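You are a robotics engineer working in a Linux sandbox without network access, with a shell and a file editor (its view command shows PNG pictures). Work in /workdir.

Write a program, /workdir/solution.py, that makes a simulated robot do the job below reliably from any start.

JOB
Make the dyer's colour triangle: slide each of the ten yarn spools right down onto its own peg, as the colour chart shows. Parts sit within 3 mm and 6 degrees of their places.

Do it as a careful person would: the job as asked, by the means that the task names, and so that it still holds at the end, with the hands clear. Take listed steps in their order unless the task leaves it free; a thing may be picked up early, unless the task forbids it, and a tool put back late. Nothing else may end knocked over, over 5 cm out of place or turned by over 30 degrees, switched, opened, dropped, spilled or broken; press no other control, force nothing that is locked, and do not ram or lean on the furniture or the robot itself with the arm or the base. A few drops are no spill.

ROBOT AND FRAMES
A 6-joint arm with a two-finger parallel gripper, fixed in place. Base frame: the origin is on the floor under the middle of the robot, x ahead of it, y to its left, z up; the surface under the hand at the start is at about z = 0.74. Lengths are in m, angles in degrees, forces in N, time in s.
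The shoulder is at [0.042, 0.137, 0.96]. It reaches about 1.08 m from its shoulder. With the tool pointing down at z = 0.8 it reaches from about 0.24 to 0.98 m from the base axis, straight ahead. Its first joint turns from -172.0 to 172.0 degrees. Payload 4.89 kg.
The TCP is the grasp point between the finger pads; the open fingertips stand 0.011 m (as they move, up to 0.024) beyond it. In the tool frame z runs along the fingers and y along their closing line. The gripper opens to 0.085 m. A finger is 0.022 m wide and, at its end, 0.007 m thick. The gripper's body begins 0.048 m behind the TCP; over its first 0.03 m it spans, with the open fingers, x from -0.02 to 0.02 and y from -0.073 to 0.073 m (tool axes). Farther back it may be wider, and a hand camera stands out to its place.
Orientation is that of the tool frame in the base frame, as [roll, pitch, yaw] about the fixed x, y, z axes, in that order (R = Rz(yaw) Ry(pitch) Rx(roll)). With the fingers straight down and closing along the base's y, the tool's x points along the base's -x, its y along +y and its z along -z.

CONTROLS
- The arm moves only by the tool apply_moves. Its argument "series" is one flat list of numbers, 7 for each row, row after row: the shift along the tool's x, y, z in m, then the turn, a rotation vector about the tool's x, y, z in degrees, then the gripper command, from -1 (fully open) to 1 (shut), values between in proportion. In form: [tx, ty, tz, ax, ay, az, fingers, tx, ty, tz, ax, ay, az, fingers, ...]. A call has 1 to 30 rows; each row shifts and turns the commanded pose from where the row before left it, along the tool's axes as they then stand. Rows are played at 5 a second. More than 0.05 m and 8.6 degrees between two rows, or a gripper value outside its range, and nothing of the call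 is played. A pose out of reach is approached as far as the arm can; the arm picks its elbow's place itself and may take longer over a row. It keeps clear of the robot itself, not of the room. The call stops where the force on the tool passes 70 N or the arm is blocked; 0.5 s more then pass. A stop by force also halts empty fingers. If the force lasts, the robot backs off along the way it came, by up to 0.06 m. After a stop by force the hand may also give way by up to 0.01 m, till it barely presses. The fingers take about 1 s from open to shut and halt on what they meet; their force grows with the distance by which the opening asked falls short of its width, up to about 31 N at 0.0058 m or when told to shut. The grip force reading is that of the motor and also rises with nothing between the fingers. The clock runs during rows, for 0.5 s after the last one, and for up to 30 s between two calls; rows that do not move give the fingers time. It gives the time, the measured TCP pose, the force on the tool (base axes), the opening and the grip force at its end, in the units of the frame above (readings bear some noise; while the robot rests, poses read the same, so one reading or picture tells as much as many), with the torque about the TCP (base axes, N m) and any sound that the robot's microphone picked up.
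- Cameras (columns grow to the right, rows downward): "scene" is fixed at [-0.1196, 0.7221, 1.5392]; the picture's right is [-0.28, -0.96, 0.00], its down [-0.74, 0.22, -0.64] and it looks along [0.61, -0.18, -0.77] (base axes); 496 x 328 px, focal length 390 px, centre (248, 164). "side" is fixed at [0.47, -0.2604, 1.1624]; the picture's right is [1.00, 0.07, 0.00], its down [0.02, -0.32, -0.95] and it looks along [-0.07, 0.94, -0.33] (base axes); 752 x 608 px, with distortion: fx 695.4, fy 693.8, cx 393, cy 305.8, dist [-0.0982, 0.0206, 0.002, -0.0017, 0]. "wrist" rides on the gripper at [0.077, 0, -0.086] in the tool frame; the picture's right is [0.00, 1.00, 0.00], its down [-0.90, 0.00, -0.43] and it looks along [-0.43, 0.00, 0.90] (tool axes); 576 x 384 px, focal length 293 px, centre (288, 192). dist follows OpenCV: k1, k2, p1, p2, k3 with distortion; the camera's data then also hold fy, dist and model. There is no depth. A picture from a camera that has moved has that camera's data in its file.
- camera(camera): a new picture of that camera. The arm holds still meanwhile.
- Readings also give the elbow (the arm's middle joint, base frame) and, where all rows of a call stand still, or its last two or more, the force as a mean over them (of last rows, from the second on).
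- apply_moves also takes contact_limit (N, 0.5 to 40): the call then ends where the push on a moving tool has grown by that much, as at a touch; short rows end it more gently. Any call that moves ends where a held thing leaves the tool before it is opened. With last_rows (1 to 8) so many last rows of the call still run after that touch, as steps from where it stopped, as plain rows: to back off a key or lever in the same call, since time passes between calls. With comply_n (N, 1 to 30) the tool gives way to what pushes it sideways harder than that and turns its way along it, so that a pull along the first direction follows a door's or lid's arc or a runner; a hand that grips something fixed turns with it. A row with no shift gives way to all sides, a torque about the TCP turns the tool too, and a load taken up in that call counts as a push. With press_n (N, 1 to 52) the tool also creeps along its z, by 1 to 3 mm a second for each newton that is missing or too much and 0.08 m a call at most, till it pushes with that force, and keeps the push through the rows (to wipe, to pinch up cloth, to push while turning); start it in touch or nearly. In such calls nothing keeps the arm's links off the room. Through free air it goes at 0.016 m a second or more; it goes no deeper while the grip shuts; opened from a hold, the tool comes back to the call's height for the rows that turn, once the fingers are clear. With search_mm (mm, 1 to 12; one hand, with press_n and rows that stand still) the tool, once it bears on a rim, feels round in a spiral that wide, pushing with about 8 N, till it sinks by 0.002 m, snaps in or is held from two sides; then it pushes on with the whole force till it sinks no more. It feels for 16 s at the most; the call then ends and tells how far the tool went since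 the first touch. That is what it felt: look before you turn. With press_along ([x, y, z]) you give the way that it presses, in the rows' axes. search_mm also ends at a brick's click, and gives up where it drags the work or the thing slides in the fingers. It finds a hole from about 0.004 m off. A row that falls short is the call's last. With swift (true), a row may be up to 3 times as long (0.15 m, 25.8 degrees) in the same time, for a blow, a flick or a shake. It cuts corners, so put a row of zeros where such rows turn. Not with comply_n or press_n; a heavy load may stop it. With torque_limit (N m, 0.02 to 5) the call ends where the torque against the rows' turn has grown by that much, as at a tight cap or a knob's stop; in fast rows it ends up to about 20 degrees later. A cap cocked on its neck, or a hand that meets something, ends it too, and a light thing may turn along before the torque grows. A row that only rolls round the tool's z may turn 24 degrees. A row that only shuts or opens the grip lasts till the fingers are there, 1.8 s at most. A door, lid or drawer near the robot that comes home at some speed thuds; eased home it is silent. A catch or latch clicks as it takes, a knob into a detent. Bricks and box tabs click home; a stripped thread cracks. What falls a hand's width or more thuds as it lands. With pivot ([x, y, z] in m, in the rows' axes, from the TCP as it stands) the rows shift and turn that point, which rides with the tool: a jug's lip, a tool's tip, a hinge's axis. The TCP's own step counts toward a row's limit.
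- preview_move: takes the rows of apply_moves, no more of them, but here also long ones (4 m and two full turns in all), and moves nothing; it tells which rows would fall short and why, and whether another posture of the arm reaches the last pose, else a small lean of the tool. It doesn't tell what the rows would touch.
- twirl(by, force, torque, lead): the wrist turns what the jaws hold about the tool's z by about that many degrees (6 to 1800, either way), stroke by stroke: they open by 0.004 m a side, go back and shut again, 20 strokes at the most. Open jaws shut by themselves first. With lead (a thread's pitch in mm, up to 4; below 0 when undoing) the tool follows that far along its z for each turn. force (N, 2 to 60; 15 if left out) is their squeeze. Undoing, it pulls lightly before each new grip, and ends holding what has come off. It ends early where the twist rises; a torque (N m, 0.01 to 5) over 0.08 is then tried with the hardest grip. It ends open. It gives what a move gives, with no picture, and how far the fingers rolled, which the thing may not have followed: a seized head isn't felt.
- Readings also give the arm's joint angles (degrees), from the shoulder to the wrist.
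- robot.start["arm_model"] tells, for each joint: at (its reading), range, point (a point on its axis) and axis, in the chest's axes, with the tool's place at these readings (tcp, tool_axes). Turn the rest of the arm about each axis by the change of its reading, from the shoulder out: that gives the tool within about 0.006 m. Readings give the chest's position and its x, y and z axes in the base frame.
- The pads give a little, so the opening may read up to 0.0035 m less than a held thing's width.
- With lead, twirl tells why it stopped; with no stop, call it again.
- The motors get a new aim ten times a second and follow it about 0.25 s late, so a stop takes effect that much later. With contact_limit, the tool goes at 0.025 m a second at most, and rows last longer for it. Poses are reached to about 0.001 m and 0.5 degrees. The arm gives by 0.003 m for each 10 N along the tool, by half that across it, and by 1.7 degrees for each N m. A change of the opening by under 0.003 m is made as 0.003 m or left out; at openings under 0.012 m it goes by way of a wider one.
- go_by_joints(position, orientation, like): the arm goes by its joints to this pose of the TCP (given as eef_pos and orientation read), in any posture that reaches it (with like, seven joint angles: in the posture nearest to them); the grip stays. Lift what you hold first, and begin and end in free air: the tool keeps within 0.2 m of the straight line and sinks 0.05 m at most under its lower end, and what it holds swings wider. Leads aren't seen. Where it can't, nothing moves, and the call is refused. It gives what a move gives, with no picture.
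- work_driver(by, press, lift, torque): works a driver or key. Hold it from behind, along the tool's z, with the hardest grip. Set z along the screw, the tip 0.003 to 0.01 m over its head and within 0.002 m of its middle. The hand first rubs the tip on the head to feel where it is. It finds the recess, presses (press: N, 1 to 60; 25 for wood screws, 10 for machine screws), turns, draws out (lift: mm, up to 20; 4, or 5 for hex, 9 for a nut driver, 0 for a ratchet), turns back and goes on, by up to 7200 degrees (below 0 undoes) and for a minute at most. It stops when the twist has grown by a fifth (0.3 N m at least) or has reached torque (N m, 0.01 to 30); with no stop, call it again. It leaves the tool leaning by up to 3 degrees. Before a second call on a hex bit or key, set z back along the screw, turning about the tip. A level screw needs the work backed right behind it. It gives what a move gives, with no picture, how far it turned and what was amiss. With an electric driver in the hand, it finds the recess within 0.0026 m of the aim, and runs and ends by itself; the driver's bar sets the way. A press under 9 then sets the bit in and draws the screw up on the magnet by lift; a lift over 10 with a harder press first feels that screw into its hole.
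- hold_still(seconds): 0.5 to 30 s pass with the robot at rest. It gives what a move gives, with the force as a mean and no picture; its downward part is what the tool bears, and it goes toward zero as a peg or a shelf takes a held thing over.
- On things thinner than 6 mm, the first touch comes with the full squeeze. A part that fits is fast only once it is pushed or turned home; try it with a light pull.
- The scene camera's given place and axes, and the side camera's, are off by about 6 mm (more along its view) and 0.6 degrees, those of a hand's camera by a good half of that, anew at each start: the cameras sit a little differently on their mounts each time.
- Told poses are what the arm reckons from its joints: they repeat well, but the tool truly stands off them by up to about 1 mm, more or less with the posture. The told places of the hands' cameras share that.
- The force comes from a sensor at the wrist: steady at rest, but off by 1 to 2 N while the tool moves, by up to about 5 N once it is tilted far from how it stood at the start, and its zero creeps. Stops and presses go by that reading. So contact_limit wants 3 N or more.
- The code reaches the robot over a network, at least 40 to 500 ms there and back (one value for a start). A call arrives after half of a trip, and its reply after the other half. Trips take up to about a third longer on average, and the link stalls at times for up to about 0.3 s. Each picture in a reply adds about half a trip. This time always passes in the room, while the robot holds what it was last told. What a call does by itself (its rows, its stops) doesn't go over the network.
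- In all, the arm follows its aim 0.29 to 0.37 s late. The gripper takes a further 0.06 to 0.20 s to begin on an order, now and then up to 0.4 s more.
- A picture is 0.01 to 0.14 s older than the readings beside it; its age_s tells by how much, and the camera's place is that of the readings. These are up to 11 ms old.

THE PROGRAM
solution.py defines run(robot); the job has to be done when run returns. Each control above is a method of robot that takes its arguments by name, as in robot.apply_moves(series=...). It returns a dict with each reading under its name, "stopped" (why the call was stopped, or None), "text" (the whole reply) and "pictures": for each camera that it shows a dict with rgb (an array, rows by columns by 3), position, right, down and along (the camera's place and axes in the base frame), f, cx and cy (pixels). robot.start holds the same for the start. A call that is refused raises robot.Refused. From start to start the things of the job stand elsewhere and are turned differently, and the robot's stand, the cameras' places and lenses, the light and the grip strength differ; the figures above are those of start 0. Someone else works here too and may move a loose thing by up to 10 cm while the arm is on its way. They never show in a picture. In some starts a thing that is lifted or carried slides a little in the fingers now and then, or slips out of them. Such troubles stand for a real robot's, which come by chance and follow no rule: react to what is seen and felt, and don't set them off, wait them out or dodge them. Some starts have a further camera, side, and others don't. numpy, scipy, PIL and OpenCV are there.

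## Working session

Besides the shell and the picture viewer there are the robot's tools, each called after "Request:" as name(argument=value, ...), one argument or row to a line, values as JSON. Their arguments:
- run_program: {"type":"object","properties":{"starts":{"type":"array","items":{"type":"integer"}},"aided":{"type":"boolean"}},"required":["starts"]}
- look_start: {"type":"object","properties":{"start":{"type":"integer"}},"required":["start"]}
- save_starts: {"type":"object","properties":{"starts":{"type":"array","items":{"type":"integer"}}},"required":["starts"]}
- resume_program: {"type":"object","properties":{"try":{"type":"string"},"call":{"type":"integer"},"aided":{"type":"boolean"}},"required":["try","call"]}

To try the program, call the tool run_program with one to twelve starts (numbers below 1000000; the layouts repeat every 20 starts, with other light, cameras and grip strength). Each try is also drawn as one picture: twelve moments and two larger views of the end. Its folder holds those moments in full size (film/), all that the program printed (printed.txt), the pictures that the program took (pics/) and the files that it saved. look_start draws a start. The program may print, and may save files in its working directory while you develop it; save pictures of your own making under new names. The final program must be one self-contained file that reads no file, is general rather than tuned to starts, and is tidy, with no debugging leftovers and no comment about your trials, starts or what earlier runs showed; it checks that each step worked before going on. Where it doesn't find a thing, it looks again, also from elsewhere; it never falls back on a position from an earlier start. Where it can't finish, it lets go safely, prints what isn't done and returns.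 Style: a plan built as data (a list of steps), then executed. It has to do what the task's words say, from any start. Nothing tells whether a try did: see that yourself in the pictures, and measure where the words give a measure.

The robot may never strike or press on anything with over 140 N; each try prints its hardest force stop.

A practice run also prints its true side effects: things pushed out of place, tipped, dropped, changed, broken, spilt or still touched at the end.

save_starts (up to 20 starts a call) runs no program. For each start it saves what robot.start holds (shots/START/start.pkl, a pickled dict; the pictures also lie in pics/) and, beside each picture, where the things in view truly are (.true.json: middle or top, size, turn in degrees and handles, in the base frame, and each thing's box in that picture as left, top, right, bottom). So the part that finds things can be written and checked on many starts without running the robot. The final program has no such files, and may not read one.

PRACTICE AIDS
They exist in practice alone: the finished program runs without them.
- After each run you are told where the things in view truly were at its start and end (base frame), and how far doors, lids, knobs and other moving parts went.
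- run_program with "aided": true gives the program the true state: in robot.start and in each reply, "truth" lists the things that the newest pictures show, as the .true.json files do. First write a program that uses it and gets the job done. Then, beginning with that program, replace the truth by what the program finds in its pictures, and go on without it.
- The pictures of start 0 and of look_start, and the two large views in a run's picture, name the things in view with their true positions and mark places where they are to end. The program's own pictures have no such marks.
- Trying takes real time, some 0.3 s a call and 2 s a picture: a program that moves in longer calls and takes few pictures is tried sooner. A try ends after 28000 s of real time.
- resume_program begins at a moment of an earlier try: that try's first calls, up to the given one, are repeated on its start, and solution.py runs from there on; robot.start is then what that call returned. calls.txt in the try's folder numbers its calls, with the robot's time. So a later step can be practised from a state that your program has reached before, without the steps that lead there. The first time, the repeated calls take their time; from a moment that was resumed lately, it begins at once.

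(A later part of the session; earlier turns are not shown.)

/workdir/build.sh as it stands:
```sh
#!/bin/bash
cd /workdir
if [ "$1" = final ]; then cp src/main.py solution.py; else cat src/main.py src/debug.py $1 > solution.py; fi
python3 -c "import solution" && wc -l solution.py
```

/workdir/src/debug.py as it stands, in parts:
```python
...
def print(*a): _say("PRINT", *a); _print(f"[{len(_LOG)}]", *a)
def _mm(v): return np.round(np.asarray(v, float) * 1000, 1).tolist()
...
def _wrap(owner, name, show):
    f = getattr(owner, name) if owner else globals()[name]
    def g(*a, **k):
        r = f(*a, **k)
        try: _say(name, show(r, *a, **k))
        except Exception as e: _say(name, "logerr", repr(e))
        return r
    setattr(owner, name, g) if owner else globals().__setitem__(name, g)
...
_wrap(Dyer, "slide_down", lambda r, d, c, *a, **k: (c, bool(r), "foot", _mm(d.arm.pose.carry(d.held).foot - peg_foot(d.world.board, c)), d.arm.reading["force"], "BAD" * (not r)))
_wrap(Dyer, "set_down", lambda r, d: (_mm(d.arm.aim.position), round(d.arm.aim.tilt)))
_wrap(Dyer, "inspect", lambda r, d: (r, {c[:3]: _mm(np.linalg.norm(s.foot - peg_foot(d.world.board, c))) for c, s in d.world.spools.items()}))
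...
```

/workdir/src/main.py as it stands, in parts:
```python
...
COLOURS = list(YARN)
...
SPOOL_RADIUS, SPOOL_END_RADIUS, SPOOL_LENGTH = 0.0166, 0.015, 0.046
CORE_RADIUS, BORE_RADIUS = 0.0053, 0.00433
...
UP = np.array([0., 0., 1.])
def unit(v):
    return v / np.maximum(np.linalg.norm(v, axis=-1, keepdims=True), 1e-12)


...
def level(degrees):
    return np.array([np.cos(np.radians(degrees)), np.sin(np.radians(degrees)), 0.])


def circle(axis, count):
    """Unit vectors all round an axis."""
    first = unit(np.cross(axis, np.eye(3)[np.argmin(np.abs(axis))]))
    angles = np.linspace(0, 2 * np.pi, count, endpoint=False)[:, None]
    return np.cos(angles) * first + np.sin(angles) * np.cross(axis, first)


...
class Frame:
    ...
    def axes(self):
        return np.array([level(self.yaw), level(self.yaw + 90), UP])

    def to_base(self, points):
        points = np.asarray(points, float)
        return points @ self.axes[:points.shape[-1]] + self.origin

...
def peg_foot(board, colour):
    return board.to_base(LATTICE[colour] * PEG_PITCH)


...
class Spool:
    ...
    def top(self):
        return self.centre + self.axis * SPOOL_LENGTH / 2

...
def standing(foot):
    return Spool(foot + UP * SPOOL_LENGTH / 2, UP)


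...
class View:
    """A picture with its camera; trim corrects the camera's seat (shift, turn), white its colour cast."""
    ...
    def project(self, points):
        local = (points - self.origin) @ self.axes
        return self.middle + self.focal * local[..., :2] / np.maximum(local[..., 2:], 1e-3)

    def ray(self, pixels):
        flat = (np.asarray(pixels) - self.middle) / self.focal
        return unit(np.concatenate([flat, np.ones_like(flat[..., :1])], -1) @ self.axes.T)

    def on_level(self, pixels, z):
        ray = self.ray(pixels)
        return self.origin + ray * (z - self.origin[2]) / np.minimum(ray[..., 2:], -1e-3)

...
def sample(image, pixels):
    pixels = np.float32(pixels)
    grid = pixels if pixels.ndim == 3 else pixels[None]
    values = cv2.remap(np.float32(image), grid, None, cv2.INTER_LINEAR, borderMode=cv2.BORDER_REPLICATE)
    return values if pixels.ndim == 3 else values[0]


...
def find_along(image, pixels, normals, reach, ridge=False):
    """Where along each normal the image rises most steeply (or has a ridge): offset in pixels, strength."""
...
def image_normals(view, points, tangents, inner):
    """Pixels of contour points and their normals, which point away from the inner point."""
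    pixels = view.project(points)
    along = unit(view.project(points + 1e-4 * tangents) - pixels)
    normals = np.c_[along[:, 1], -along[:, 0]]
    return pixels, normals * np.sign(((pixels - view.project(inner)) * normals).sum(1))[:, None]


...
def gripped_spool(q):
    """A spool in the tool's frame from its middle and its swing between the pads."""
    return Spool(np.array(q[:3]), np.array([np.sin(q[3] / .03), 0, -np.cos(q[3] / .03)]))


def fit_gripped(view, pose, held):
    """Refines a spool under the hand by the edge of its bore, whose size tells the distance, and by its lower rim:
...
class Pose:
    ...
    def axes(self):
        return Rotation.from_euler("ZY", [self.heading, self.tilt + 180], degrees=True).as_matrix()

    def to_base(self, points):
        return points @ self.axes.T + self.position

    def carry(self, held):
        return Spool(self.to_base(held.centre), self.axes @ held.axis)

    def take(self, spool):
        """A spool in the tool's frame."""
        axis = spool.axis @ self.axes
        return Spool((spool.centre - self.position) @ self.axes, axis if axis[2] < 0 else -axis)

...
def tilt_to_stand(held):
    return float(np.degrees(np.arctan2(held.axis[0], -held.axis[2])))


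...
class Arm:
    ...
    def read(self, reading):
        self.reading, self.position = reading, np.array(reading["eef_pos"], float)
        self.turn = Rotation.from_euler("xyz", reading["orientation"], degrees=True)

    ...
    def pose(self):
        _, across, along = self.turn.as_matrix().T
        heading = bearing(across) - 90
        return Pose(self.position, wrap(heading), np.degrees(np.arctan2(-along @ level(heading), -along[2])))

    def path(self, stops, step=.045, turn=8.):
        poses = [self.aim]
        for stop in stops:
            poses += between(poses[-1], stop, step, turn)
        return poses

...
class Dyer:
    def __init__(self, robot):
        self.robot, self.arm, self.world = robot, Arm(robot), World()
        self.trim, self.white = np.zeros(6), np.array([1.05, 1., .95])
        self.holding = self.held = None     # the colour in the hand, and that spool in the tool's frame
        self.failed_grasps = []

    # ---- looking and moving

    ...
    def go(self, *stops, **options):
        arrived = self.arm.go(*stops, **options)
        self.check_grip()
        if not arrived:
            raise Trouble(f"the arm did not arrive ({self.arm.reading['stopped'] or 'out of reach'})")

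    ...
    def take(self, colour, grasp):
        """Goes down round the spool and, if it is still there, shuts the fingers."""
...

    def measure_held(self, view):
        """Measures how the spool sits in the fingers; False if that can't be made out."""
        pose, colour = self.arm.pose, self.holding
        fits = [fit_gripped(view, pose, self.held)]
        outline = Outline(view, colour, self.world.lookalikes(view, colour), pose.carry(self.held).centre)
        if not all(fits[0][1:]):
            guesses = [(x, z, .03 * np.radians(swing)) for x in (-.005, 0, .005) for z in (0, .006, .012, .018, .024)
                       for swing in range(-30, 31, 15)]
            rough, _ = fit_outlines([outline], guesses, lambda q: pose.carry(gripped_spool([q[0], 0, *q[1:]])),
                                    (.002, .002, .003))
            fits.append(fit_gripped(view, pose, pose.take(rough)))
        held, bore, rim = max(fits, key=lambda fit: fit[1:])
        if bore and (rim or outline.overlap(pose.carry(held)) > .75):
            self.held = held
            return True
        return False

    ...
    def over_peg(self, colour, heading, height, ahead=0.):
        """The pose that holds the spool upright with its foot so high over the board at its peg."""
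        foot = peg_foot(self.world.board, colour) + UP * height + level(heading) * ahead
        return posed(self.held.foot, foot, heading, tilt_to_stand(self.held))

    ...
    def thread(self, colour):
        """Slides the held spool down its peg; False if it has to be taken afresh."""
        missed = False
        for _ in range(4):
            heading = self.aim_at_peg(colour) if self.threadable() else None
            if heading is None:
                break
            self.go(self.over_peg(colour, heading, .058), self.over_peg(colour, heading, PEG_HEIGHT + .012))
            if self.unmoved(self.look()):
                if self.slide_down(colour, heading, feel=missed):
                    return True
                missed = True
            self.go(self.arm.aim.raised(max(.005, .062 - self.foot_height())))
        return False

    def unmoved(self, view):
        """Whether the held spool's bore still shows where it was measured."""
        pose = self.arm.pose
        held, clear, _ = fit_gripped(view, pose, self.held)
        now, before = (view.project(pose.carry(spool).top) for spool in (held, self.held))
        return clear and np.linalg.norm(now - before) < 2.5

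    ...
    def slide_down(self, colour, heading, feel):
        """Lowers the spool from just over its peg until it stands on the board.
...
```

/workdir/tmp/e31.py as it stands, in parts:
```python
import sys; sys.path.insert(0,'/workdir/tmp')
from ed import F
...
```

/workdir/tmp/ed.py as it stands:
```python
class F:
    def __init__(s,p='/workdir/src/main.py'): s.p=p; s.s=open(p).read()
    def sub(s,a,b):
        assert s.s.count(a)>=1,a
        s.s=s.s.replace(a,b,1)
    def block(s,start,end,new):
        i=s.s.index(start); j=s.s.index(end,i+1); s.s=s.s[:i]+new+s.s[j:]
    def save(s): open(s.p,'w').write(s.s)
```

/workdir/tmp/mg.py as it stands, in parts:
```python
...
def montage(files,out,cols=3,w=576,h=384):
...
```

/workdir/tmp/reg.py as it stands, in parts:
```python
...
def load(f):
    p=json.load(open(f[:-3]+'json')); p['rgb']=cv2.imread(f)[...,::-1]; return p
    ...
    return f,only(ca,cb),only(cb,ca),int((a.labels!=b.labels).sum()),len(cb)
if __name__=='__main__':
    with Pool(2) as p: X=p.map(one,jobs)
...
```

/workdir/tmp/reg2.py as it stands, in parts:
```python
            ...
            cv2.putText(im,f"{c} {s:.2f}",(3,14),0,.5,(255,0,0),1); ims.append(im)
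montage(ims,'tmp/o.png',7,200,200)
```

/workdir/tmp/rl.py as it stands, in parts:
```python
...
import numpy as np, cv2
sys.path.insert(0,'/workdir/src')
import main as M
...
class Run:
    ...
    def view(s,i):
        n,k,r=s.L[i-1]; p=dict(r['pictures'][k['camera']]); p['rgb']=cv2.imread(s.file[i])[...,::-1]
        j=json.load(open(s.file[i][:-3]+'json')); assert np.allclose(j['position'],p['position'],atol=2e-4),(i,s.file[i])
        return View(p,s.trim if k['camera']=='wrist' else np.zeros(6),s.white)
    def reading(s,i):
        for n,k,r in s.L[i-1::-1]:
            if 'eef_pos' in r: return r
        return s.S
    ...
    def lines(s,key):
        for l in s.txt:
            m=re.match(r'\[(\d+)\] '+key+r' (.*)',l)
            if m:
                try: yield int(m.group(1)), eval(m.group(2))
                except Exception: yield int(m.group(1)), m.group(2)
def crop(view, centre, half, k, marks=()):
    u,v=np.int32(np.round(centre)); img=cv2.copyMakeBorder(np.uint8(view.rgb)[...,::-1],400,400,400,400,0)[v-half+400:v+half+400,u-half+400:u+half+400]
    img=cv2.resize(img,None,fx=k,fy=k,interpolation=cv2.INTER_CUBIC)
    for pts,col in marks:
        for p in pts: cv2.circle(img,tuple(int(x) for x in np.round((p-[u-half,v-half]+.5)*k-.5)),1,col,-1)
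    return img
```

```bash
cd /workdir && cat > tmp/e32.py <<'EOF'
import sys; sys.path.insert(0,'/workdir/tmp')
from ed import F
f=F()
f.sub("""or 'out of reach'})""","""or 'it fell short'})""")
f.sub('''        self.failed_grasps = []
''','''        self.failed_grasps = []
        self.aim_offset = 0.                # how much farther along the heading the pegs prove to be than they look
''')
f.sub('''+ UP * height + level(heading) * ahead''','''+ UP * height + level(heading) * (ahead + self.aim_offset)''')
f.sub('''                if self.slide_down(colour, heading, feel=missed):
                    return True
''','''                if self.slide_down(colour, heading, feel=missed):
                    self.correct_aim(colour, heading)
                    return True
''')
f.sub('''    def unmoved(self, view):''','''    def correct_aim(self, colour, heading):
        """Shifts the aim towards where the peg has drawn the held spool, so that the board is not nudged along."""
        drawn = (self.arm.pose.carry(self.held).foot - peg_foot(self.world.board, colour)) @ level(heading)
        self.aim_offset = np.clip(.3 * self.aim_offset + .6 * drawn, -.001, .001)

    def unmoved(self, view):''')
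f.save()
s=open('src/debug.py').read()
if 'correct_aim' not in s:
    s=s.replace('_wrap(Dyer, "set_down"','_wrap(Dyer, "correct_aim", lambda r, d, *a: _mm(d.aim_offset))\n_wrap(Dyer, "set_down"')
    open('src/debug.py','w').write(s)
EOF
python3 tmp/e32.py; awk 'length>120 {print FILENAME": "FNR": "length}' src/main.py; ./build.sh
```

```text
1497 solution.py
```

Request:
run_program(
  starts=[50001,57009,59017,51002],
  aided=true,
)

```text
start 50001: the program ran to its end; ended at 319 s after 194 calls; force stops 0; side effects: none; picture: runs/023_start50001/film.png
truly, at the start (base frame, m): triangle peg board middle [0.43, 0.522, 0.776], turned -45.0 degrees; yellow yarn spool middle [0.587, 0.308, 0.772], turned 10.0 degrees; gold yarn spool middle [0.192, 0.664, 0.772], turned 149.0 degrees; green yarn spool middle [0.678, 0.37, 0.772], turned -65.0 degrees; orange yarn spool middle [0.375, 0.707, 0.772], turned -77.0 degrees; brown yarn spool middle [0.622, 0.45, 0.772], turned 174.0 degrees; teal yarn spool middle [0.283, 0.665, 0.772], turned -151.0 degrees; red yarn spool middle [0.506, 0.301, 0.772], turned -40.0 degrees; pink yarn spool middle [0.291, 0.78, 0.772], turned -105.0 degrees; purple yarn spool middle [0.209, 0.598, 0.772], turned 135.0 degrees; blue yarn spool middle [0.548, 0.373, 0.772], turned -47.0 degrees
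truly, at the end (base frame, m): triangle peg board middle [0.431, 0.522, 0.776], turned -45.0 degrees; yellow yarn spool middle [0.492, 0.583, 0.79], turned 31.0 degrees; gold yarn spool middle [0.43, 0.567, 0.79], turned 127.0 degrees; green yarn spool middle [0.475, 0.522, 0.79], turned -46.0 degrees; orange yarn spool middle [0.369, 0.55, 0.79], turned -84.0 degrees; brown yarn spool middle [0.413, 0.505, 0.79], turned -171.0 degrees; teal yarn spool middle [0.459, 0.46, 0.79], turned -172.0 degrees; red yarn spool middle [0.307, 0.534, 0.79], turned -11.0 degrees; pink yarn spool middle [0.352, 0.488, 0.79], turned -122.0 degrees; purple yarn spool middle [0.397, 0.443, 0.79], turned 113.0 degrees; blue yarn spool middle [0.442, 0.398, 0.79], turned -39.0 degrees; black work board middle [0.428, 0.52, 0.744], turned -45.0 degrees; standing colour chart middle [0.619, 0.71, 0.873], turned -45.0 degrees
[194] All ten spools sit on their pegs.

start 57009: the program ran to its end; ended at 271 s after 197 calls; force stops 0; side effects: none; picture: runs/023_start57009/film.png
truly, at the start (base frame, m): triangle peg board middle [0.466, 0.487, 0.776], turned -45.0 degrees; yellow yarn spool middle [0.629, 0.24, 0.772], turned -3.0 degrees; gold yarn spool middle [0.219, 0.651, 0.772], turned 172.0 degrees; green yarn spool middle [0.704, 0.322, 0.772], turned 71.0 degrees; orange yarn spool middle [0.386, 0.701, 0.772], turned -137.0 degrees; brown yarn spool middle [0.68, 0.376, 0.772], turned -148.0 degrees; teal yarn spool middle [0.318, 0.629, 0.772], turned -151.0 degrees; red yarn spool middle [0.568, 0.269, 0.772], turned -111.0 degrees; pink yarn spool middle [0.336, 0.732, 0.772], turned -161.0 degrees; purple yarn spool middle [0.244, 0.562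, 0.772], turned 135.0 degrees; blue yarn spool middle [0.608, 0.339, 0.772], turned 34.0 degrees; black work board middle [0.463, 0.484, 0.744], turned -45.0 degrees
truly, at the end (base frame, m): triangle peg board middle [0.466, 0.486, 0.776], turned -45.0 degrees; yellow yarn spool middle [0.527, 0.547, 0.79], turned 22.0 degrees; gold yarn spool middle [0.465, 0.531, 0.79], turned 150.0 degrees; green yarn spool middle [0.511, 0.486, 0.79], turned 60.0 degrees; orange yarn spool middle [0.403, 0.515, 0.79], turned -163.0 degrees; brown yarn spool middle [0.449, 0.469, 0.79], turned -131.0 degrees; teal yarn spool middle [0.494, 0.424, 0.79], turned -174.0 degrees; red yarn spool middle [0.341, 0.498, 0.79], turned -82.0 degrees; pink yarn spool middle [0.387, 0.453, 0.79], turned -176.0 degrees; purple yarn spool middle [0.431, 0.407, 0.79], turned 115.0 degrees; blue yarn spool middle [0.477, 0.362, 0.79], turned 41.0 degrees; black work board middle [0.463, 0.484, 0.744], turned -45.0 degrees; standing colour chart middle [0.654, 0.675, 0.873], turned -45.0 degrees
[197] All ten spools sit on their pegs.

start 59017: the program ran to its end; ended at 262 s after 234 calls; force stops 0; side effects: none; picture: runs/023_start59017/film.png
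truly, at the start (base frame, m): triangle peg board middle [0.572, 0.381, 0.776], turned -45.0 degrees; yellow yarn spool middle [0.735, 0.134, 0.772], turned -3.0 degrees; gold yarn spool middle [0.3, 0.529, 0.772], turned 120.0 degrees; green yarn spool middle [0.78, 0.206, 0.772], turned -123.0 degrees; orange yarn spool middle [0.505, 0.594, 0.772], turned 141.0 degrees; brown yarn spool middle [0.782, 0.331, 0.772], turned -124.0 degrees; teal yarn spool middle [0.408, 0.491, 0.772], turned -73.0 degrees; red yarn spool middle [0.647, 0.159, 0.772], turned -40.0 degrees; pink yarn spool middle [0.372, 0.602, 0.772], turned 156.0 degrees; purple yarn spool middle [0.35, 0.456, 0.772], turned 135.0 degrees; blue yarn spool middle [0.711, 0.218, 0.772], turned 84.0 degrees
truly, at the end (base frame, m): triangle peg board middle [0.573, 0.382, 0.776], turned -45.0 degrees; yellow yarn spool middle [0.635, 0.443, 0.79], turned 21.0 degrees; gold yarn spool middle [0.573, 0.427, 0.79], turned 97.0 degrees; green yarn spool middle [0.618, 0.381, 0.79], turned -106.0 degrees; orange yarn spool middle [0.511, 0.41, 0.79], turned 130.0 degrees; brown yarn spool middle [0.556, 0.365, 0.79], turned -110.0 degrees; teal yarn spool middle [0.601, 0.32, 0.79], turned -94.0 degrees; red yarn spool middle [0.449, 0.394, 0.79], turned -6.0 degrees; pink yarn spool middle [0.494, 0.349, 0.79], turned 133.0 degrees; purple yarn spool middle [0.539, 0.303, 0.79], turned 112.0 degrees; blue yarn spool middle [0.584, 0.258, 0.79], turned 122.0 degrees; black work board middle [0.569, 0.378, 0.744], turned -45.0 degrees; standing colour chart middle [0.76, 0.569, 0.873], turned -45.0 degrees
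[234] All ten spools sit on their pegs.

start 51002: the program ran to its end; ended at 230 s after 202 calls; force stops 0; side effects: none; picture: runs/023_start51002/film.png
truly, at the start (base frame, m): triangle peg board middle [0.623, 0.007, 0.776], turned -90.0 degrees; yellow yarn spool middle [0.588, -0.324, 0.772], turned -41.0 degrees; gold yarn spool middle [0.48, 0.379, 0.763], turned -25.0 degrees; green yarn spool middle [0.675, -0.278, 0.772], turned 26.0 degrees; orange yarn spool middle [0.707, 0.228, 0.772], turned 155.0 degrees; brown yarn spool middle [0.703, -0.202, 0.772], turned -126.0 degrees; teal yarn spool middle [0.619, 0.212, 0.772], turned 164.0 degrees; red yarn spool middle [0.52, -0.203, 0.772], turned -85.0 degrees; pink yarn spool middle [0.699, 0.292, 0.772], turned -163.0 degrees; purple yarn spool middle [0.519, 0.217, 0.772], turned 90.0 degrees; blue yarn spool middle [0.62, -0.198, 0.772], turned -11.0 degrees; blue tie-dyed t-shirt middle [0.622, -0.554, 0.772], its own corners (two of the hem, then the upper outer ends) [[0.701, -0.549, 0.741], [0.629, -0.559, 0.741], [0.572, -0.456, 0.741], [0.677, -0.631, 0.741]], the middle of its top edge [0.538, -0.532, 0.745], 20% lying open; black work board middle [0.62, 0.007, 0.744], turned -90.0 degrees
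truly, at the end (base frame, m): triangle peg board middle [0.624, 0.007, 0.776], turned -90.0 degrees; yellow yarn spool middle [0.711, 0.006, 0.79], turned -11.0 degrees; gold yarn spool middle [0.656, 0.038, 0.79], turned -60.0 degrees; green yarn spool middle [0.656, -0.026, 0.79], turned 46.0 degrees; orange yarn spool middle [0.6, 0.07, 0.79], turned 129.0 degrees; brown yarn spool middle [0.6, 0.006, 0.79], turned -109.0 degrees; teal yarn spool middle [0.6, -0.057, 0.79], turned 135.0 degrees; red yarn spool middle [0.545, 0.102, 0.79], turned -53.0 degrees; pink yarn spool middle [0.545, 0.038, 0.79], turned 179.0 degrees; purple yarn spool middle [0.545, -0.025, 0.79], turned 65.0 degrees; blue yarn spool middle [0.545, -0.089, 0.79], turned -3.0 degrees; black work board middle [0.62, 0.007, 0.744], turned -90.0 degrees; standing colour chart middle [0.896, 0.01, 0.873], turned -90.0 degrees
[91] place teal: the teal spool was not between the fingers
[202] All ten spools sit on their pegs.
```

```bash
cd /workdir && python3 tmp/bias.py | grep "^02" | cut -c1-140; for d in runs/023_*; do echo $d $(grep correct_aim $d/log.txt | awk '{print $3}'); done
```

```text
022_start50001  F [0.33 0.39] sd [0.28 0.46] off [0.36 0.64] sd [0.21 0.28] drift [-0.7 -1.6] bad 0 two 5
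022_start57009  F [0.01 0.41] sd [0.4 0.4] off [0.51 0.58] sd [0.12 0.26] drift [-0.7 -2.4] bad 1 two 5
022_start59017  F [-0.12  0.04] sd [0.33 0.29] off [-0.26 -0.28] sd [0.22 0.18] drift [1.3 0.9] bad 0 two 3
023_start50001  F [0.   0.16] sd [0.31 0.32] off [0.68 1.08] sd [0.26 0.21] drift [0.3 0.3] bad 0 two 0
023_start51002  F [0.07 0.23] sd [0.41 0.12] off [-0.33  0.01] sd [0.26 0.13] drift [ 0.9 -0.2] bad 0 two 3
023_start57009  F [0.15 0.45] sd [0.42 0.95] off [0.78 0.97] sd [0.18 0.3 ] drift [ 0.2 -0.9] bad 1 two 1
023_start59017  F [-0.2  -0.16] sd [0.29 0.4 ] off [-0.08 -0.12] sd [0.24 0.23] drift [1.  1.3] bad 0 two 1
runs/023_start50001 0.8 0.8 1.0 1.0 1.0 1.0 1.0 0.9 1.0 1.0
runs/023_start51002 -0.1 -0.2 -0.2 -0.2 -0.4 -0.4 -0.0 -0.3 -0.5 -0.3
runs/023_start57009 0.7 0.9 1.0 1.0 1.0 1.0 1.0 1.0 1.0 0.7
runs/023_start59017 -0.3 -0.0 0.3 -0.0 -0.2 -0.3 -0.2 -0.2 -0.1 -0.1
```

```bash
cd /workdir && grep "fit_trim\|fit_gripped\|measure_held\|set_down\|unmoved" runs/023_start59017/log.txt | cut -c1-110 | grep -v "True, True)" | head -50; cat > tmp/bore.py <<'EOF'
import sys; sys.path.insert(0,'/workdir/tmp')
from rl import *; from mg import montage
r=Run('runs/023_start59017'); ims=[]
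for i,t in r.lines('measure_held'):
    v=r.view(i); pose=r.pose(i)
    h,b,rim=fit_gripped(v,pose,Spool(np.array([0,0,.012]),-UP)); s=pose.carry(h)
    im=crop(v,v.project(s.top),25,5,[(v.project(s.top+circle(s.axis,32)*BORE_RADIUS),(0,255,0))])
    cv2.putText(im,f"{i} {t[0]} {b}",(3,14),0,.5,(255,255,255),1); ims.append(im)
montage(ims,'tmp/o.png',5,250,250)
EOF
python3 tmp/bore.py
```

```text
[15] fit_trim (5, [-0.2, 2.4, 0.5], [0.15, 0.11, -0.02], [553.5, 364.7, 765.6], (314.99), 0.3)
[28] measure_held (True, ([-0.2, 1.3, 11.2], -0.2), 'true', ([-1.3, -0.1, 11.0], 0))
[30] unmoved True
[44] measure_held (True, ([1.1, 1.4, 11.5], -0.3), 'true', ([0.3, 0.3, 10.3], 0))
[46] unmoved True
[60] measure_held (True, ([1.6, 1.2, 11.7], -0.4), 'true', ([0.9, -0.2, 11.0], 0))
[62] unmoved True
[77] measure_held (True, ([1.6, 1.0, 10.8], 0.1), 'true', ([0.8, -0.8, 10.8], 1))
[79] unmoved True
[93] fit_gripped (([6.8, 0.2, 1.6], 6.9), False, True)
[93] fit_gripped (([11.6, 0.4, -4.1], 12.7), False, True)
[93] measure_held (False, ([0.4, -0.0, 11.7], -0.1), 'true', ([0.5, -0.4, 7.8], 0))
[98] set_down ([486.8, 507.1, 838.3], 0)
[108] fit_gripped (([2.4, -0.1, 6.7], 3.6), False, True)
[108] fit_gripped (([9.0, 0.6, -1.6], 11.1), False, True)
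[108] measure_held (False, ([0.1, 0.0, 12.6], -0.1), 'true', ([-0.0, -0.6, 7.0], 0))
[113] set_down ([486.8, 507.0, 842.2], 0)
[123] measure_held (True, ([1.0, 1.3, 11.6], -0.3), 'true', ([0.2, -0.2, 10.8], 0))
[125] unmoved True
[139] measure_held (True, ([1.8, 1.5, 11.4], -0.5), 'true', ([1.5, -0.3, 11.4], 0))
[141] unmoved True
[155] fit_gripped (([3.0, 1.2, 9.8], 0.7), False, True)
[155] fit_gripped (([3.0, 1.2, 9.8], 0.7), False, True)
[155] measure_held (False, ([0.7, -0.0, 12.0], -0.1), 'true', ([0.9, 0.2, 10.8], 0))
[160] set_down ([675.9, 230.1, 846.0], 0)
[163] fit_gripped (([-1.3, 1.8, 92.2], 2.7), True, False)
[170] measure_held (True, ([0.9, 1.4, 11.2], 0.0), 'true', ([0.2, -0.4, 10.4], 0))
[172] unmoved True
[179] fit_gripped (([0.5, 0.1, 90.4], -1.2), True, False)
[186] measure_held (True, ([1.3, 1.3, 11.4], -0.3), 'true', ([0.5, 0.2, 11.3], 0))
[188] unmoved True
[202] measure_held (True, ([1.7, 1.3, 11.1], -0.4), 'true', ([0.8, -0.7, 10.3], 0))
[204] unmoved True
[218] measure_held (True, ([0.9, 1.4, 11.5], 0.1), 'true', ([0.5, 0.2, 10.9], 0))
[220] unmoved True
```

View /workdir/tmp/o.png

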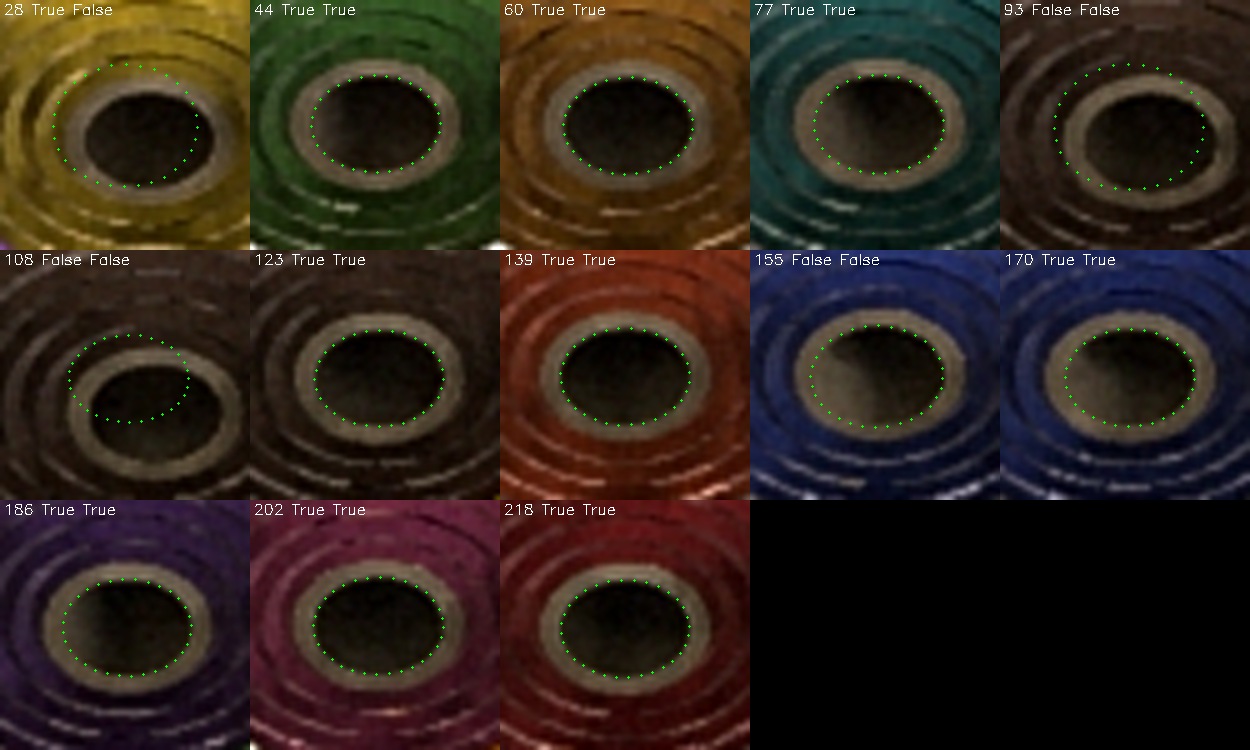

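```bash
cd /workdir && cat > tmp/heldset.py <<'EOF'
import sys; sys.path.insert(0,'/workdir/tmp')
from rl import *
D=[]
for d in sorted(glob.glob('runs/01[023467]_*')+glob.glob('runs/02[23]_*')):
    try: r=Run(d)
    except Exception as e: print(d,e); continue
    takes=list(r.lines('take'))
    for i,t in r.lines('measure_held'):
        if isinstance(t,str) or not t[3] or t[3][1] not in (0,1,2,178,179,180): continue
        tk=[x for j,x in takes if j<i and not isinstance(x,str)]
        if not tk or r.L[i-1][0]!='camera': continue
        c,(ctr,tl)=tk[-1][:2]
        if abs(tl)>3: continue
        v=r.view(i); p=dict(v.picture); p['rgb']=np.uint8(v.rgb)
        D.append((d[5:],i,c,p,r.trim,r.white,r.pose(i),np.array(ctr)/1000,np.array(t[3][0])/1000))
pickle.dump(D,open('tmp/held.pkl','wb')); print(len(D))
EOF
python3 tmp/heldset.py; cat > tmp/heldfit.py <<'EOF'
import sys,pickle; sys.path.insert(0,'/workdir/src')
from main import *
np.set_printoptions(precision=2,suppress=True,linewidth=200)
D=pickle.load(open('tmp/held.pkl','rb'))
def coarse(view,pose,held):
    shifts=np.array(list(product([0],np.arange(-.003,.0031,.0003),np.arange(-.012,.0121,.0005))))
    round_=circle(held.axis,24)
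    ring,bore,yarn=(sample(view.pale,view.project(pose.to_base(held.top+shifts[:,None]+round_*radius))) for radius in (CORE_RADIUS,.0034,.0073))
    return replace(held,centre=held.centre+shifts[np.argmax((2*ring-bore-yarn).mean(1))])
if __name__=='__main__':
  # radii of both edges at the true distance
  out={}
  for d,i,c,p,trim,white,pose,guess,true in D:
    v=View(p,trim,white); h=coarse(v,pose,Spool(guess,-UP)); h,b,rim=fit_gripped(v,pose,h)
    if not b: out.setdefault('bad',[]).append((d,i,c)); continue
    s=pose.carry(h); ray=unit(s.top-v.origin); k=(pose.to_base(true)[2]-s.centre[2])/ray[2]; top=s.top+ray*k
    R=[]
    for rad,sg in ((BORE_RADIUS,1),(.0062,-1)):
        ro=circle(UP,32); px,n=image_normals(v,top+ro*rad,np.cross(UP,ro),top)
        off,sl=find_along(v.pale,px,n*sg,2); q=v.on_level(px+off[:,None]*n*sg,top[2])-top
        R+=[np.linalg.norm(q,axis=1).mean()*1000,np.percentile(sl,20)]
    out.setdefault(d,[]).append(R); out.setdefault('_'+c,[]).append(R)
  print(out.pop('bad',None))
  for k in sorted(out):
    if k[0]=='_': a=np.array(out[k]); print(k.ljust(9),len(a),a.mean(0),'sd',a.std(0)[[0,2]],'mid',round((a[:,0]+a[:,2]).mean()/2,3),round((a[:,0]+a[:,2]).std()/2,3))
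  a=np.array([np.mean(out[k],0) for k in out if k[0]!='_']); print('per run sd: bore',a[:,0].std()/a[:,0].mean(),'outer',a[:,2].std()/a[:,2].mean(),'mid',(a[:,0]+a[:,2]).std()/(a[:,0]+a[:,2]).mean(), np.corrcoef(a[:,0],a[:,2])[0,1])
EOF
python3 tmp/heldfit.py
```

```text
runs/016_start7 (3, 'runs/016_start7/pics/053_scene.png')
runs/017_start19 (3, 'runs/017_start19/pics/039_scene.png')
418
[('010_start11', 40, 'yellow'), ('010_start11', 57, 'green'), ('010_start11', 73, 'gold'), ('010_start12', 28, 'yellow'), ('010_start12', 264, 'purple'), ('010_start12', 396, 'green'), ('010_start6', 28, 'yellow'), ('010_start7', 28, 'yellow'), ('010_start7', 57, 'green'), ('010_start8', 28, 'yellow'), ('012_start11', 28, 'yellow'), ('012_start11', 44, 'green'), ('012_start11', 60, 'gold'), ('012_start11', 511, 'yellow'), ('012_start11', 527, 'green'), ('012_start12', 57, 'gold'), ('012_start14', 29, 'yellow'), ('012_start14', 45, 'gold'), ('012_start15', 310, 'pink'), ('012_start8', 28, 'yellow'), ('012_start8', 74, 'green'), ('012_start9', 28, 'yellow'), ('013_start0', 30, 'yellow'), ('013_start0', 46, 'gold'), ('013_start0', 62, 'green'), ('013_start17', 108, 'orange'), ('014_start0', 30, 'yellow'), ('014_start0', 36, 'yellow'), ('014_start0', 52, 'gold'), ('014_start1', 28, 'yellow'), ('014_start1', 46, 'gold'), ('014_start1', 363, 'yellow'), ('014_start10', 28, 'yellow'), ('014_start10', 44, 'green'), ('014_start10', 80, 'green'), ('014_start10', 339, 'gold'), ('014_start13', 215, 'purple'), ('014_start5', 44, 'gold'), ('014_start6', 34, 'yellow'), ('014_start6', 50, 'yellow'), ('014_start6', 56, 'yellow'), ('014_start7', 39, 'yellow'), ('022_start57009', 53, 'gold'), ('022_start59017', 126, 'blue'), ('022_start59017', 141, 'blue'), ('023_start51002', 28, 'yellow'), ('023_start59017',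 155, 'blue')]
_blue     40 [ 4.29 17.16  5.94 14.95] sd [0.08 0.06] mid 5.112 0.039
_brown    43 [ 4.29 19.73  5.82 16.41] sd [0.07 0.05] mid 5.057 0.046
_gold     30 [ 4.28 19.19  5.81 12.47] sd [0.08 0.05] mid 5.043 0.054
_green    34 [ 4.27 18.11  5.79 14.1 ] sd [0.07 0.05] mid 5.032 0.039
_orange   40 [ 4.3  19.35  5.82 13.79] sd [0.08 0.05] mid 5.057 0.053
_pink     37 [ 4.28 18.64  5.88 11.04] sd [0.07 0.06] mid 5.081 0.045
_purple   34 [ 4.29 18.94  5.91 14.96] sd [0.07 0.07] mid 5.104 0.035
_red      44 [ 4.29 18.19  5.82 14.21] sd [0.07 0.05] mid 5.055 0.045
_teal     47 [ 4.3  18.65  5.93 13.54] sd [0.08 0.07] mid 5.115 0.045
_yellow   22 [ 4.26 18.68  5.81 10.54] sd [0.07 0.06] mid 5.032 0.041
per run sd: bore 0.01644100593668259 outer 0.008376996296417569 mid 0.007134234442701038 -0.3088126552355282
```

```bash
cd /workdir && cp src/main.py tmp/main_v6.py && cat > tmp/e33.py <<'EOF'
import sys; sys.path.insert(0,'/workdir/tmp')
from ed import F
f=F()
f.sub('CORE_RADIUS, BORE_RADIUS = 0.0053, 0.00433','BORE_RADIUS, CORE_RADIUS, CORE_EDGE_RADIUS = 0.0043, 0.0053, 0.00585')
f.block('def fit_gripped(view, pose, held):','# ---------------------------------------------------------------- the arm','''def slide_to_core(view, pose, held):
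    """A held spool, slid in the fingers to where the picture shows its pale core between bore and yarn."""
    shifts = np.array(list(product([0], np.arange(-.003, .0031, .0003), np.arange(-.012, .0121, .0005))))
    rings = (held.top + shifts[:, None] + circle(held.axis, 24) * radius for radius in (.0034, .0051, .007))
    bore, core, yarn = (sample(view.pale, view.project(pose.to_base(ring))) for ring in rings)
    return replace(held, centre=held.centre + shifts[np.argmax(np.median(core - np.maximum(bore, yarn), 1))])


def fit_gripped(view, pose, held):
    """Refines a spool under the hand by both edges of its core, whose size tells the distance, and by its lower rim:
    (spool in the tool's frame, whether the core was clear, whether the rim was)."""
    q = first = np.r_[held.centre, .03 * np.arctan2(held.axis[0], -held.axis[2])]
    for reach in (3, 2, 1.5):
        spool = pose.carry(gripped_spool(q))
        core_round, rim_round = circle(spool.axis, 32), circle(spool.axis, 72)
        rim_round = rim_round[rim_round @ pose.axes[:, 0] > .7]
        points = np.vstack([spool.top + core_round * BORE_RADIUS, spool.top + core_round * CORE_EDGE_RADIUS,
                            spool.foot + rim_round * SPOOL_END_RADIUS])
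        edge = np.repeat([0, 1, 2], [len(core_round), len(core_round), len(rim_round)])
        on_core = edge < 2
        tangents = np.cross(spool.axis, np.vstack([core_round, core_round, rim_round]))
        pixels, normals = image_normals(view, points, tangents, spool.top)
        normals[edge == 1] *= -1
        offset, slope = find_along(view.pale, pixels, normals, reach + 1)
        found, sharp = pixels + offset[:, None] * normals, slope > np.where(on_core, 4, 12)
        local = (points - pose.position) @ pose.axes

        def errors(new, old=q):
            turn = Rotation.from_rotvec([0, (old[3] - new[3]) / .03, 0])
            moved = pose.to_base(turn.apply(local - old[:3]) + new[:3])
            misses = ((found - view.project(moved)) * normals).sum(1) * sharp
            return np.r_[misses * np.where(on_core, .7, .3), (new - first) * [100, 50, 50, 300]]
        q = least_squares(errors, q, x_scale=.001, loss="soft_l1", f_scale=.3).x
        close = sharp & (np.abs(errors(q)[:-4]) < .45)
    return gripped_spool(q), close[on_core].mean() > .7, close[~on_core].sum() >= 7


''')
f.sub('for reach in (3, 2, 1.5):','for reach in (4, 3, 2):')
f.sub('normals, reach + 1)','normals, reach)')
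f.save()
EOF
cat tmp/ed.py; python3 tmp/e33.py; grep -n "the arm$" src/main.py; cat > tmp/heldfit2.py <<'EOF'
import sys,pickle; sys.path.insert(0,'/workdir/src'); sys.path.insert(0,'/workdir/tmp')
from main import *
import main_v6 as O
np.set_printoptions(precision=2,suppress=True,linewidth=200)
D=pickle.load(open('tmp/held.pkl','rb'))
res={'old':[], 'new':[], 'new-nocoarse':[]}
for d,i,c,p,trim,white,pose,guess,true in D:
    v=View(p,trim,white); g=Spool(guess,-UP); s=slide_to_core(v,pose,g)
    for k,(h,b,rim) in (('old',O.fit_gripped(v,pose,s)),('new',fit_gripped(v,pose,s)),('new-nocoarse',fit_gripped(v,pose,g))):
        res[k].append((d,i,c,b,rim,np.r_[(h.centre-true)*1000,(h.foot-true-[0,0,.023])[0]*1000,tilt_to_stand(h)]))
for k,R in res.items():
    ok=[r for r in R if r[3]]; E=np.array([r[5] for r in ok])
    runs=sorted({r[0] for r in ok}); M=np.array([np.mean([r[5] for r in ok if r[0]==d],0) for d in runs])
    print(k,'core',len(ok),'both',sum(r[4] for r in ok),'of',len(R),'mean',E.mean(0),'sd',E.std(0),'run sd',M.std(0),'max',np.abs(E).max(0))
    if k=='new':
        print([r[:3] for r in R if not r[3]])
        for c in COLOURS: print('  ',c,np.mean([r[5] for r in ok if r[2]==c],0))
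    for d in runs[-7:]: print('     ',d,M[runs.index(d)]) if k!='new-nocoarse' else 0
EOF
python3 tmp/heldfit2.py
```

```text
class F:
    def __init__(s,p='/workdir/src/main.py'): s.p=p; s.s=open(p).read()
    def sub(s,a,b):
        assert s.s.count(a)>=1,a
        s.s=s.s.replace(a,b,1)
    def block(s,start,end,new):
        i=s.s.index(start); j=s.s.index(end,i+1); s.s=s.s[:i]+new+s.s[j:]
    def save(s): open(s.p,'w').write(s.s)
552:# ---------------------------------------------------------------- the arm
old core 416 both 415 of 418 mean [ 0.04  0.05  0.52  0.17 -0.33] sd [1.22 0.89 1.01 1.09 0.49] run sd [1.16 0.78 0.95 1.01 0.44] max [3.2  2.41 4.14 3.04 2.61]
      022_start50001 [-2.4  -0.03  3.07 -1.84 -1.39]
      022_start57009 [-0.17 -0.78  1.39  0.08 -0.62]
      022_start59017 [ 0.56  1.59  0.22  0.58 -0.05]
      023_start50001 [-2.49  0.29  3.19 -1.92 -1.43]
      023_start51002 [ 0.22 -0.21 -0.36  0.2   0.05]
      023_start57009 [-0.65 -0.78  1.5  -0.23 -1.05]
      023_start59017 [ 0.25  1.56  0.33  0.27 -0.06]
new core 418 both 417 of 418 mean [0.34 0.05 0.09 0.34 0.  ] sd [0.95 0.9  0.66 0.94 0.34] run sd [0.84 0.79 0.47 0.84 0.1 ] max [3.09 2.41 2.7  3.06 1.71]
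[]
   yellow [ 0.17  0.08  0.46  0.25 -0.19]
   gold [ 0.19  0.22  0.36  0.31 -0.31]
   green [ 0.37 -0.08  0.38  0.48 -0.29]
   orange [ 0.15  0.1   0.17  0.22 -0.17]
   brown [ 0.36 -0.    0.15  0.42 -0.17]
   teal [ 0.56  0.01 -0.38  0.44  0.29]
   red [ 0.17 -0.19  0.32  0.16  0.02]
   pink [ 0.47  0.15 -0.08  0.39  0.2 ]
   purple [ 0.54  0.14 -0.3   0.45  0.24]
   blue [ 0.4   0.17 -0.27  0.24  0.4 ]
      022_start50001 [-0.95 -0.07  1.06 -0.99  0.12]
      022_start57009 [ 0.66 -0.84  0.19  0.56  0.24]
      022_start59017 [ 0.55  1.65  0.35  0.59 -0.1 ]
      023_start50001 [-1.06  0.25  1.21 -1.08  0.04]
      023_start51002 [ 0.01 -0.19 -0.1   0.07 -0.15]
      023_start57009 [ 0.22 -0.84  0.24  0.28 -0.14]
      023_start59017 [ 0.24  1.54  0.32  0.26 -0.05]
new-nocoarse core 411 both 410 of 418 mean [0.34 0.05 0.08 0.34 0.01] sd [0.95 0.89 0.67 0.95 0.32] run sd [0.84 0.79 0.47 0.84 0.1 ] max [3.09 2.41 2.68 3.06 1.08]
```

```bash
cd /workdir && cat > tmp/e34.py <<'EOF'
import sys; sys.path.insert(0,'/workdir/tmp')
from ed import F
f=F()
f.sub('''        fits = [fit_gripped(view, pose, self.held)]
''','''        fits = [fit_gripped(view, pose, slide_to_core(view, pose, self.held))]
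''')
f.sub('''        held, bore, rim = max(fits, key=lambda fit: fit[1:])
        if bore and (rim''','''        held, core, rim = max(fits, key=lambda fit: fit[1:])
        if core and (rim''')
f.sub("by its bore's size and its outline","by its core's size and its outline")
f.save()
EOF
python3 tmp/e34.py; awk 'length>120 {print FILENAME": "FNR": "length}' src/main.py; cat > tmp/standfit.py <<'EOF'
import sys; sys.path.insert(0,'/workdir/tmp')
from rl import *
import main_v6 as O
from collections import Counter
C=Counter(); Z=[]; odd=[]
for d in sorted(glob.glob('runs/01[234]_*')+glob.glob('runs/02[23]_*')):
    r=Run(d); fits=dict(r.lines('fit_gripped'))
    for i,t in r.lines('stands'):
        v=r.view(i); pose=r.pose(i); g=Spool(np.array(fits[i][0][0])/1000,-UP); top=pose.carry(g).top
        z=min((.786,.795,.813),key=lambda z:abs(z-top[2])); top=v.on_level(v.project(top),z); g=pose.take(standing(top-UP*SPOOL_LENGTH))
        a,b=O.fit_gripped(v,pose,g),fit_gripped(v,pose,g); C['stands',t,bool(a[1]),bool(b[1])]+=1
        if a[1] and b[1] and t: Z.append([pose.carry(x[0]).top[2]-z for x in (a,b)])
        if a[1]!=b[1]: odd.append((d[5:],i,t))
    mh=[(i,t) for i,t in r.lines('measure_held') if not isinstance(t,str)]
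    for i,t in r.lines('unmoved'):
        j,m=[x for x in mh if x[0]<i][-1]; tl=np.radians(m[1][1]); g=Spool(np.array(m[1][0])/1000,np.array([np.sin(tl),0,-np.cos(tl)]))
        v0,p0=r.view(j),r.pose(j); h=fit_gripped(v0,p0,slide_to_core(v0,p0,g))
        v,pose=r.view(i),r.pose(i); n=fit_gripped(v,pose,h[0])
        C['unmoved',t,bool(h[1]),bool(n[1] and np.linalg.norm(v.project(pose.carry(n[0]).top)-v.project(pose.carry(h[0]).top))<2.5)]+=1
print(C,odd); Z=np.array(Z)*1000; print(Z.mean(0),Z.std(0),np.abs(Z).max(0))
EOF
python3 tmp/standfit.py
```

```text
Counter({('stands', True, True, True): 371, ('unmoved', True, True, True): 302, ('stands', True, True, False): 16, ('unmoved', True, True, False): 5, ('stands', False, True, True): 1, ('stands', True, False, True): 1, ('unmoved', False, True, False): 1}) [('014_start0', 89, True), ('022_start50001', 21, True), ('022_start50001', 38, True), ('022_start50001', 103, True), ('022_start50001', 119, True), ('022_start50001', 136, True), ('022_start50001', 152, True), ('022_start50001', 169, True), ('022_start57009', 96, True), ('023_start50001', 21, True), ('023_start50001', 37, True), ('023_start50001', 101, True), ('023_start50001', 117, True), ('023_start50001', 133, True), ('023_start50001', 149, True), ('023_start50001', 165, True), ('023_start57009', 94, True)]
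[-0.70947767  2.76506743] [2.67961621 4.39179931] [ 8.68956088 11.33108294]
```

```bash
cd /workdir && cat > tmp/e35.py <<'EOF'
import sys; sys.path.insert(0,'/workdir/tmp')
from ed import F
f=F()
f.sub('''    q = first = np.r_[held.centre, .03 * np.arctan2(held.axis[0], -held.axis[2])]
''','''    q = first = np.r_[held.centre, .03 * np.arctan2(held.axis[0], -held.axis[2]), 0]    # last: the blur's spread
''')
f.sub('''            misses = ((found - view.project(moved)) * normals).sum(1) * sharp
            return np.r_[misses * np.where(on_core, .7, .3), (new - first) * [100, 50, 50, 300]]
''','''            misses = (((found - view.project(moved)) * normals).sum(1) + 1000 * new[4] * on_core) * sharp
            return np.r_[misses * np.where(on_core, .7, .3), (new - first) * [100, 50, 50, 300, 500]]
''')
f.sub('errors(q)[:-4]) < .45','errors(q)[:-5]) < .45')
f.save()
EOF
python3 tmp/e35.py; awk 'length>120 {print FILENAME": "FNR": "length}' src/main.py; python3 tmp/standfit.py; python3 tmp/heldfit2.py | grep -v "^  "
```

```text
Counter({('stands', True, True, True): 387, ('unmoved', True, True, True): 302, ('unmoved', True, True, False): 5, ('stands', False, True, True): 1, ('stands', True, False, True): 1, ('unmoved', False, True, False): 1}) [('014_start0', 89, True)]
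[-0.99520795  2.56831917] [3.00529264 4.00545872] [11.36296906  9.95714387]
old core 416 both 415 of 418 mean [ 0.04  0.05  0.52  0.17 -0.33] sd [1.22 0.89 1.01 1.09 0.49] run sd [1.16 0.78 0.95 1.01 0.44] max [3.2  2.41 4.14 3.04 2.61]
new core 418 both 417 of 418 mean [ 0.33  0.05  0.1   0.33 -0.  ] sd [0.96 0.9  0.67 0.95 0.32] run sd [0.86 0.79 0.5  0.85 0.09] max [3.1  2.41 2.79 3.06 1.75]
[]
new-nocoarse core 411 both 410 of 418 mean [0.33 0.05 0.1  0.33 0.  ] sd [0.96 0.89 0.67 0.95 0.31] run sd [0.86 0.79 0.49 0.85 0.08] max [3.1  2.41 2.78 3.06 1.06]
```

```bash
cd /workdir && cat > tmp/unm.py <<'EOF'
import sys; sys.path.insert(0,'/workdir/tmp')
from rl import *
X=[]
for d in sorted(glob.glob('runs/01[234]_*')+glob.glob('runs/02[23]_*')):
    r=Run(d); mh=[(i,t) for i,t in r.lines('measure_held') if not isinstance(t,str)]
    for i,t in r.lines('unmoved'):
        j,m=[x for x in mh if x[0]<i][-1]; tl=np.radians(m[1][1]); g=Spool(np.array(m[1][0])/1000,np.array([np.sin(tl),0,-np.cos(tl)]))
        v0,p0=r.view(j),r.pose(j); h=fit_gripped(v0,p0,slide_to_core(v0,p0,g))
        v,pose=r.view(i),r.pose(i); n=fit_gripped(v,pose,h[0])
        e=np.linalg.norm(v.project(pose.carry(n[0]).top)-v.project(pose.carry(h[0]).top)); X.append(e)
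        if not n[1] or e>2: print(d,j,i,t,n[1],round(e,1),(h[0].centre*1000).round(1),(n[0].centre*1000).round(1), (r.reading(j)['eef_pos'],r.reading(i)['eef_pos']))
print(np.percentile(X,[50,90,97]))
EOF
python3 tmp/unm.py
```

```text
runs/012_start11 44 46 True True 2.2 [ 0.5  0.5 10. ] [ 0.8  0.7 10.5] ([0.5897, 0.4939, 0.8626], [0.5816, 0.4868, 0.8482])
runs/012_start12 41 43 True True 2.6 [-0.5  0.4 12. ] [-0.6 -0.5 12.2] ([0.7221, 0.0149, 0.8644], [0.7093, 0.015, 0.8504])
runs/012_start12 89 91 True True 2.4 [-0.   0.4 12. ] [ 0.4  0.2 12.6] ([0.6114, 0.081, 0.8628], [0.5989, 0.0788, 0.85])
runs/012_start14 250 252 True True 2.0 [ 1.5 -0.9 10.4] [ 2.  -0.9 10.8] ([0.5285, 0.5484, 0.8626], [0.5208, 0.5413, 0.8476])
runs/012_start15 55 57 True True 2.1 [ 0.1  0.8 10.2] [ 0.6  0.6 10.6] ([0.6654, -0.0672, 0.8623], [0.6555, -0.0672, 0.8469])
runs/012_start9 102 104 True True 2.8 [ 1.4  0.4 12.1] [ 1.6  1.3 12.1] ([0.5195, 0.4968, 0.8639], [0.5121, 0.487, 0.8509])
runs/012_start9 269 271 True True 2.1 [-0.2  1.1 11.9] [ 0.1  0.5 12.1] ([0.3944, 0.4632, 0.8639], [0.3872, 0.4541, 0.8509])
runs/013_start3 153 155 True True 2.6 [-0.3  0.6 11. ] [ 0.1  1.  11.6] ([0.5541, -0.0819, 0.8634], [0.5432, -0.0813, 0.8497])
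runs/014_start1 153 155 True True 2.1 [ 0.6  0.1 11.1] [ 0.9  0.1 11.7] ([0.4831, 0.5312, 0.8625], [0.4757, 0.5221, 0.8478])
runs/014_start19 296 298 True True 2.4 [ 0.5 -0.4 12.1] [ 0.2 -0.5 11.4] ([0.465, 0.5321, 0.8633], [0.4573, 0.5234, 0.8487])
runs/014_start4 298 300 True True 2.3 [ 0.4 -0.2 11.7] [ 0.5  0.5 11.6] ([0.4768, 0.4658, 0.8639], [0.4695, 0.4565, 0.8501])
runs/014_start5 134 136 False True 4.4 [ 0.8 -0.6  9.2] [ 0.6 -0.6  7.5] ([0.5538, 0.3174, 0.8628], [0.5445, 0.3109, 0.8459])
runs/022_start57009 28 30 True True 2.7 [-0.6 -0.7 12.9] [ 0.4 -0.6 13.5] ([0.5359, 0.5559, 0.8634], [0.5261, 0.5464, 0.8519])
runs/023_start50001 124 126 True True 2.4 [-0.2 -0.1 12.3] [-0.4  0.7 12.6] ([0.3128, 0.5465, 0.8622], [0.3069, 0.5342, 0.8507])
runs/023_start57009 77 79 True True 2.8 [-0.7 -0.2 11.3] [ 0.1 -0.4 11.8] ([0.4109, 0.5234, 0.8617], [0.4037, 0.5139, 0.8497])
runs/023_start57009 165 167 True True 2.1 [ 0.3 -0.2 11.4] [ 0.6 -0.5 11.9] ([0.396, 0.4616, 0.8633], [0.3876, 0.4523, 0.8508])
runs/023_start59017 123 125 True True 2.2 [ 0.4  1.3 11.4] [ 0.8  1.5 11.9] ([0.5645, 0.373, 0.8625], [0.5556, 0.3648, 0.8481])
[0.97483508 1.83094777 2.25502613]
```

```bash
cd /workdir && ./build.sh
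```

```text
1508 solution.py
```

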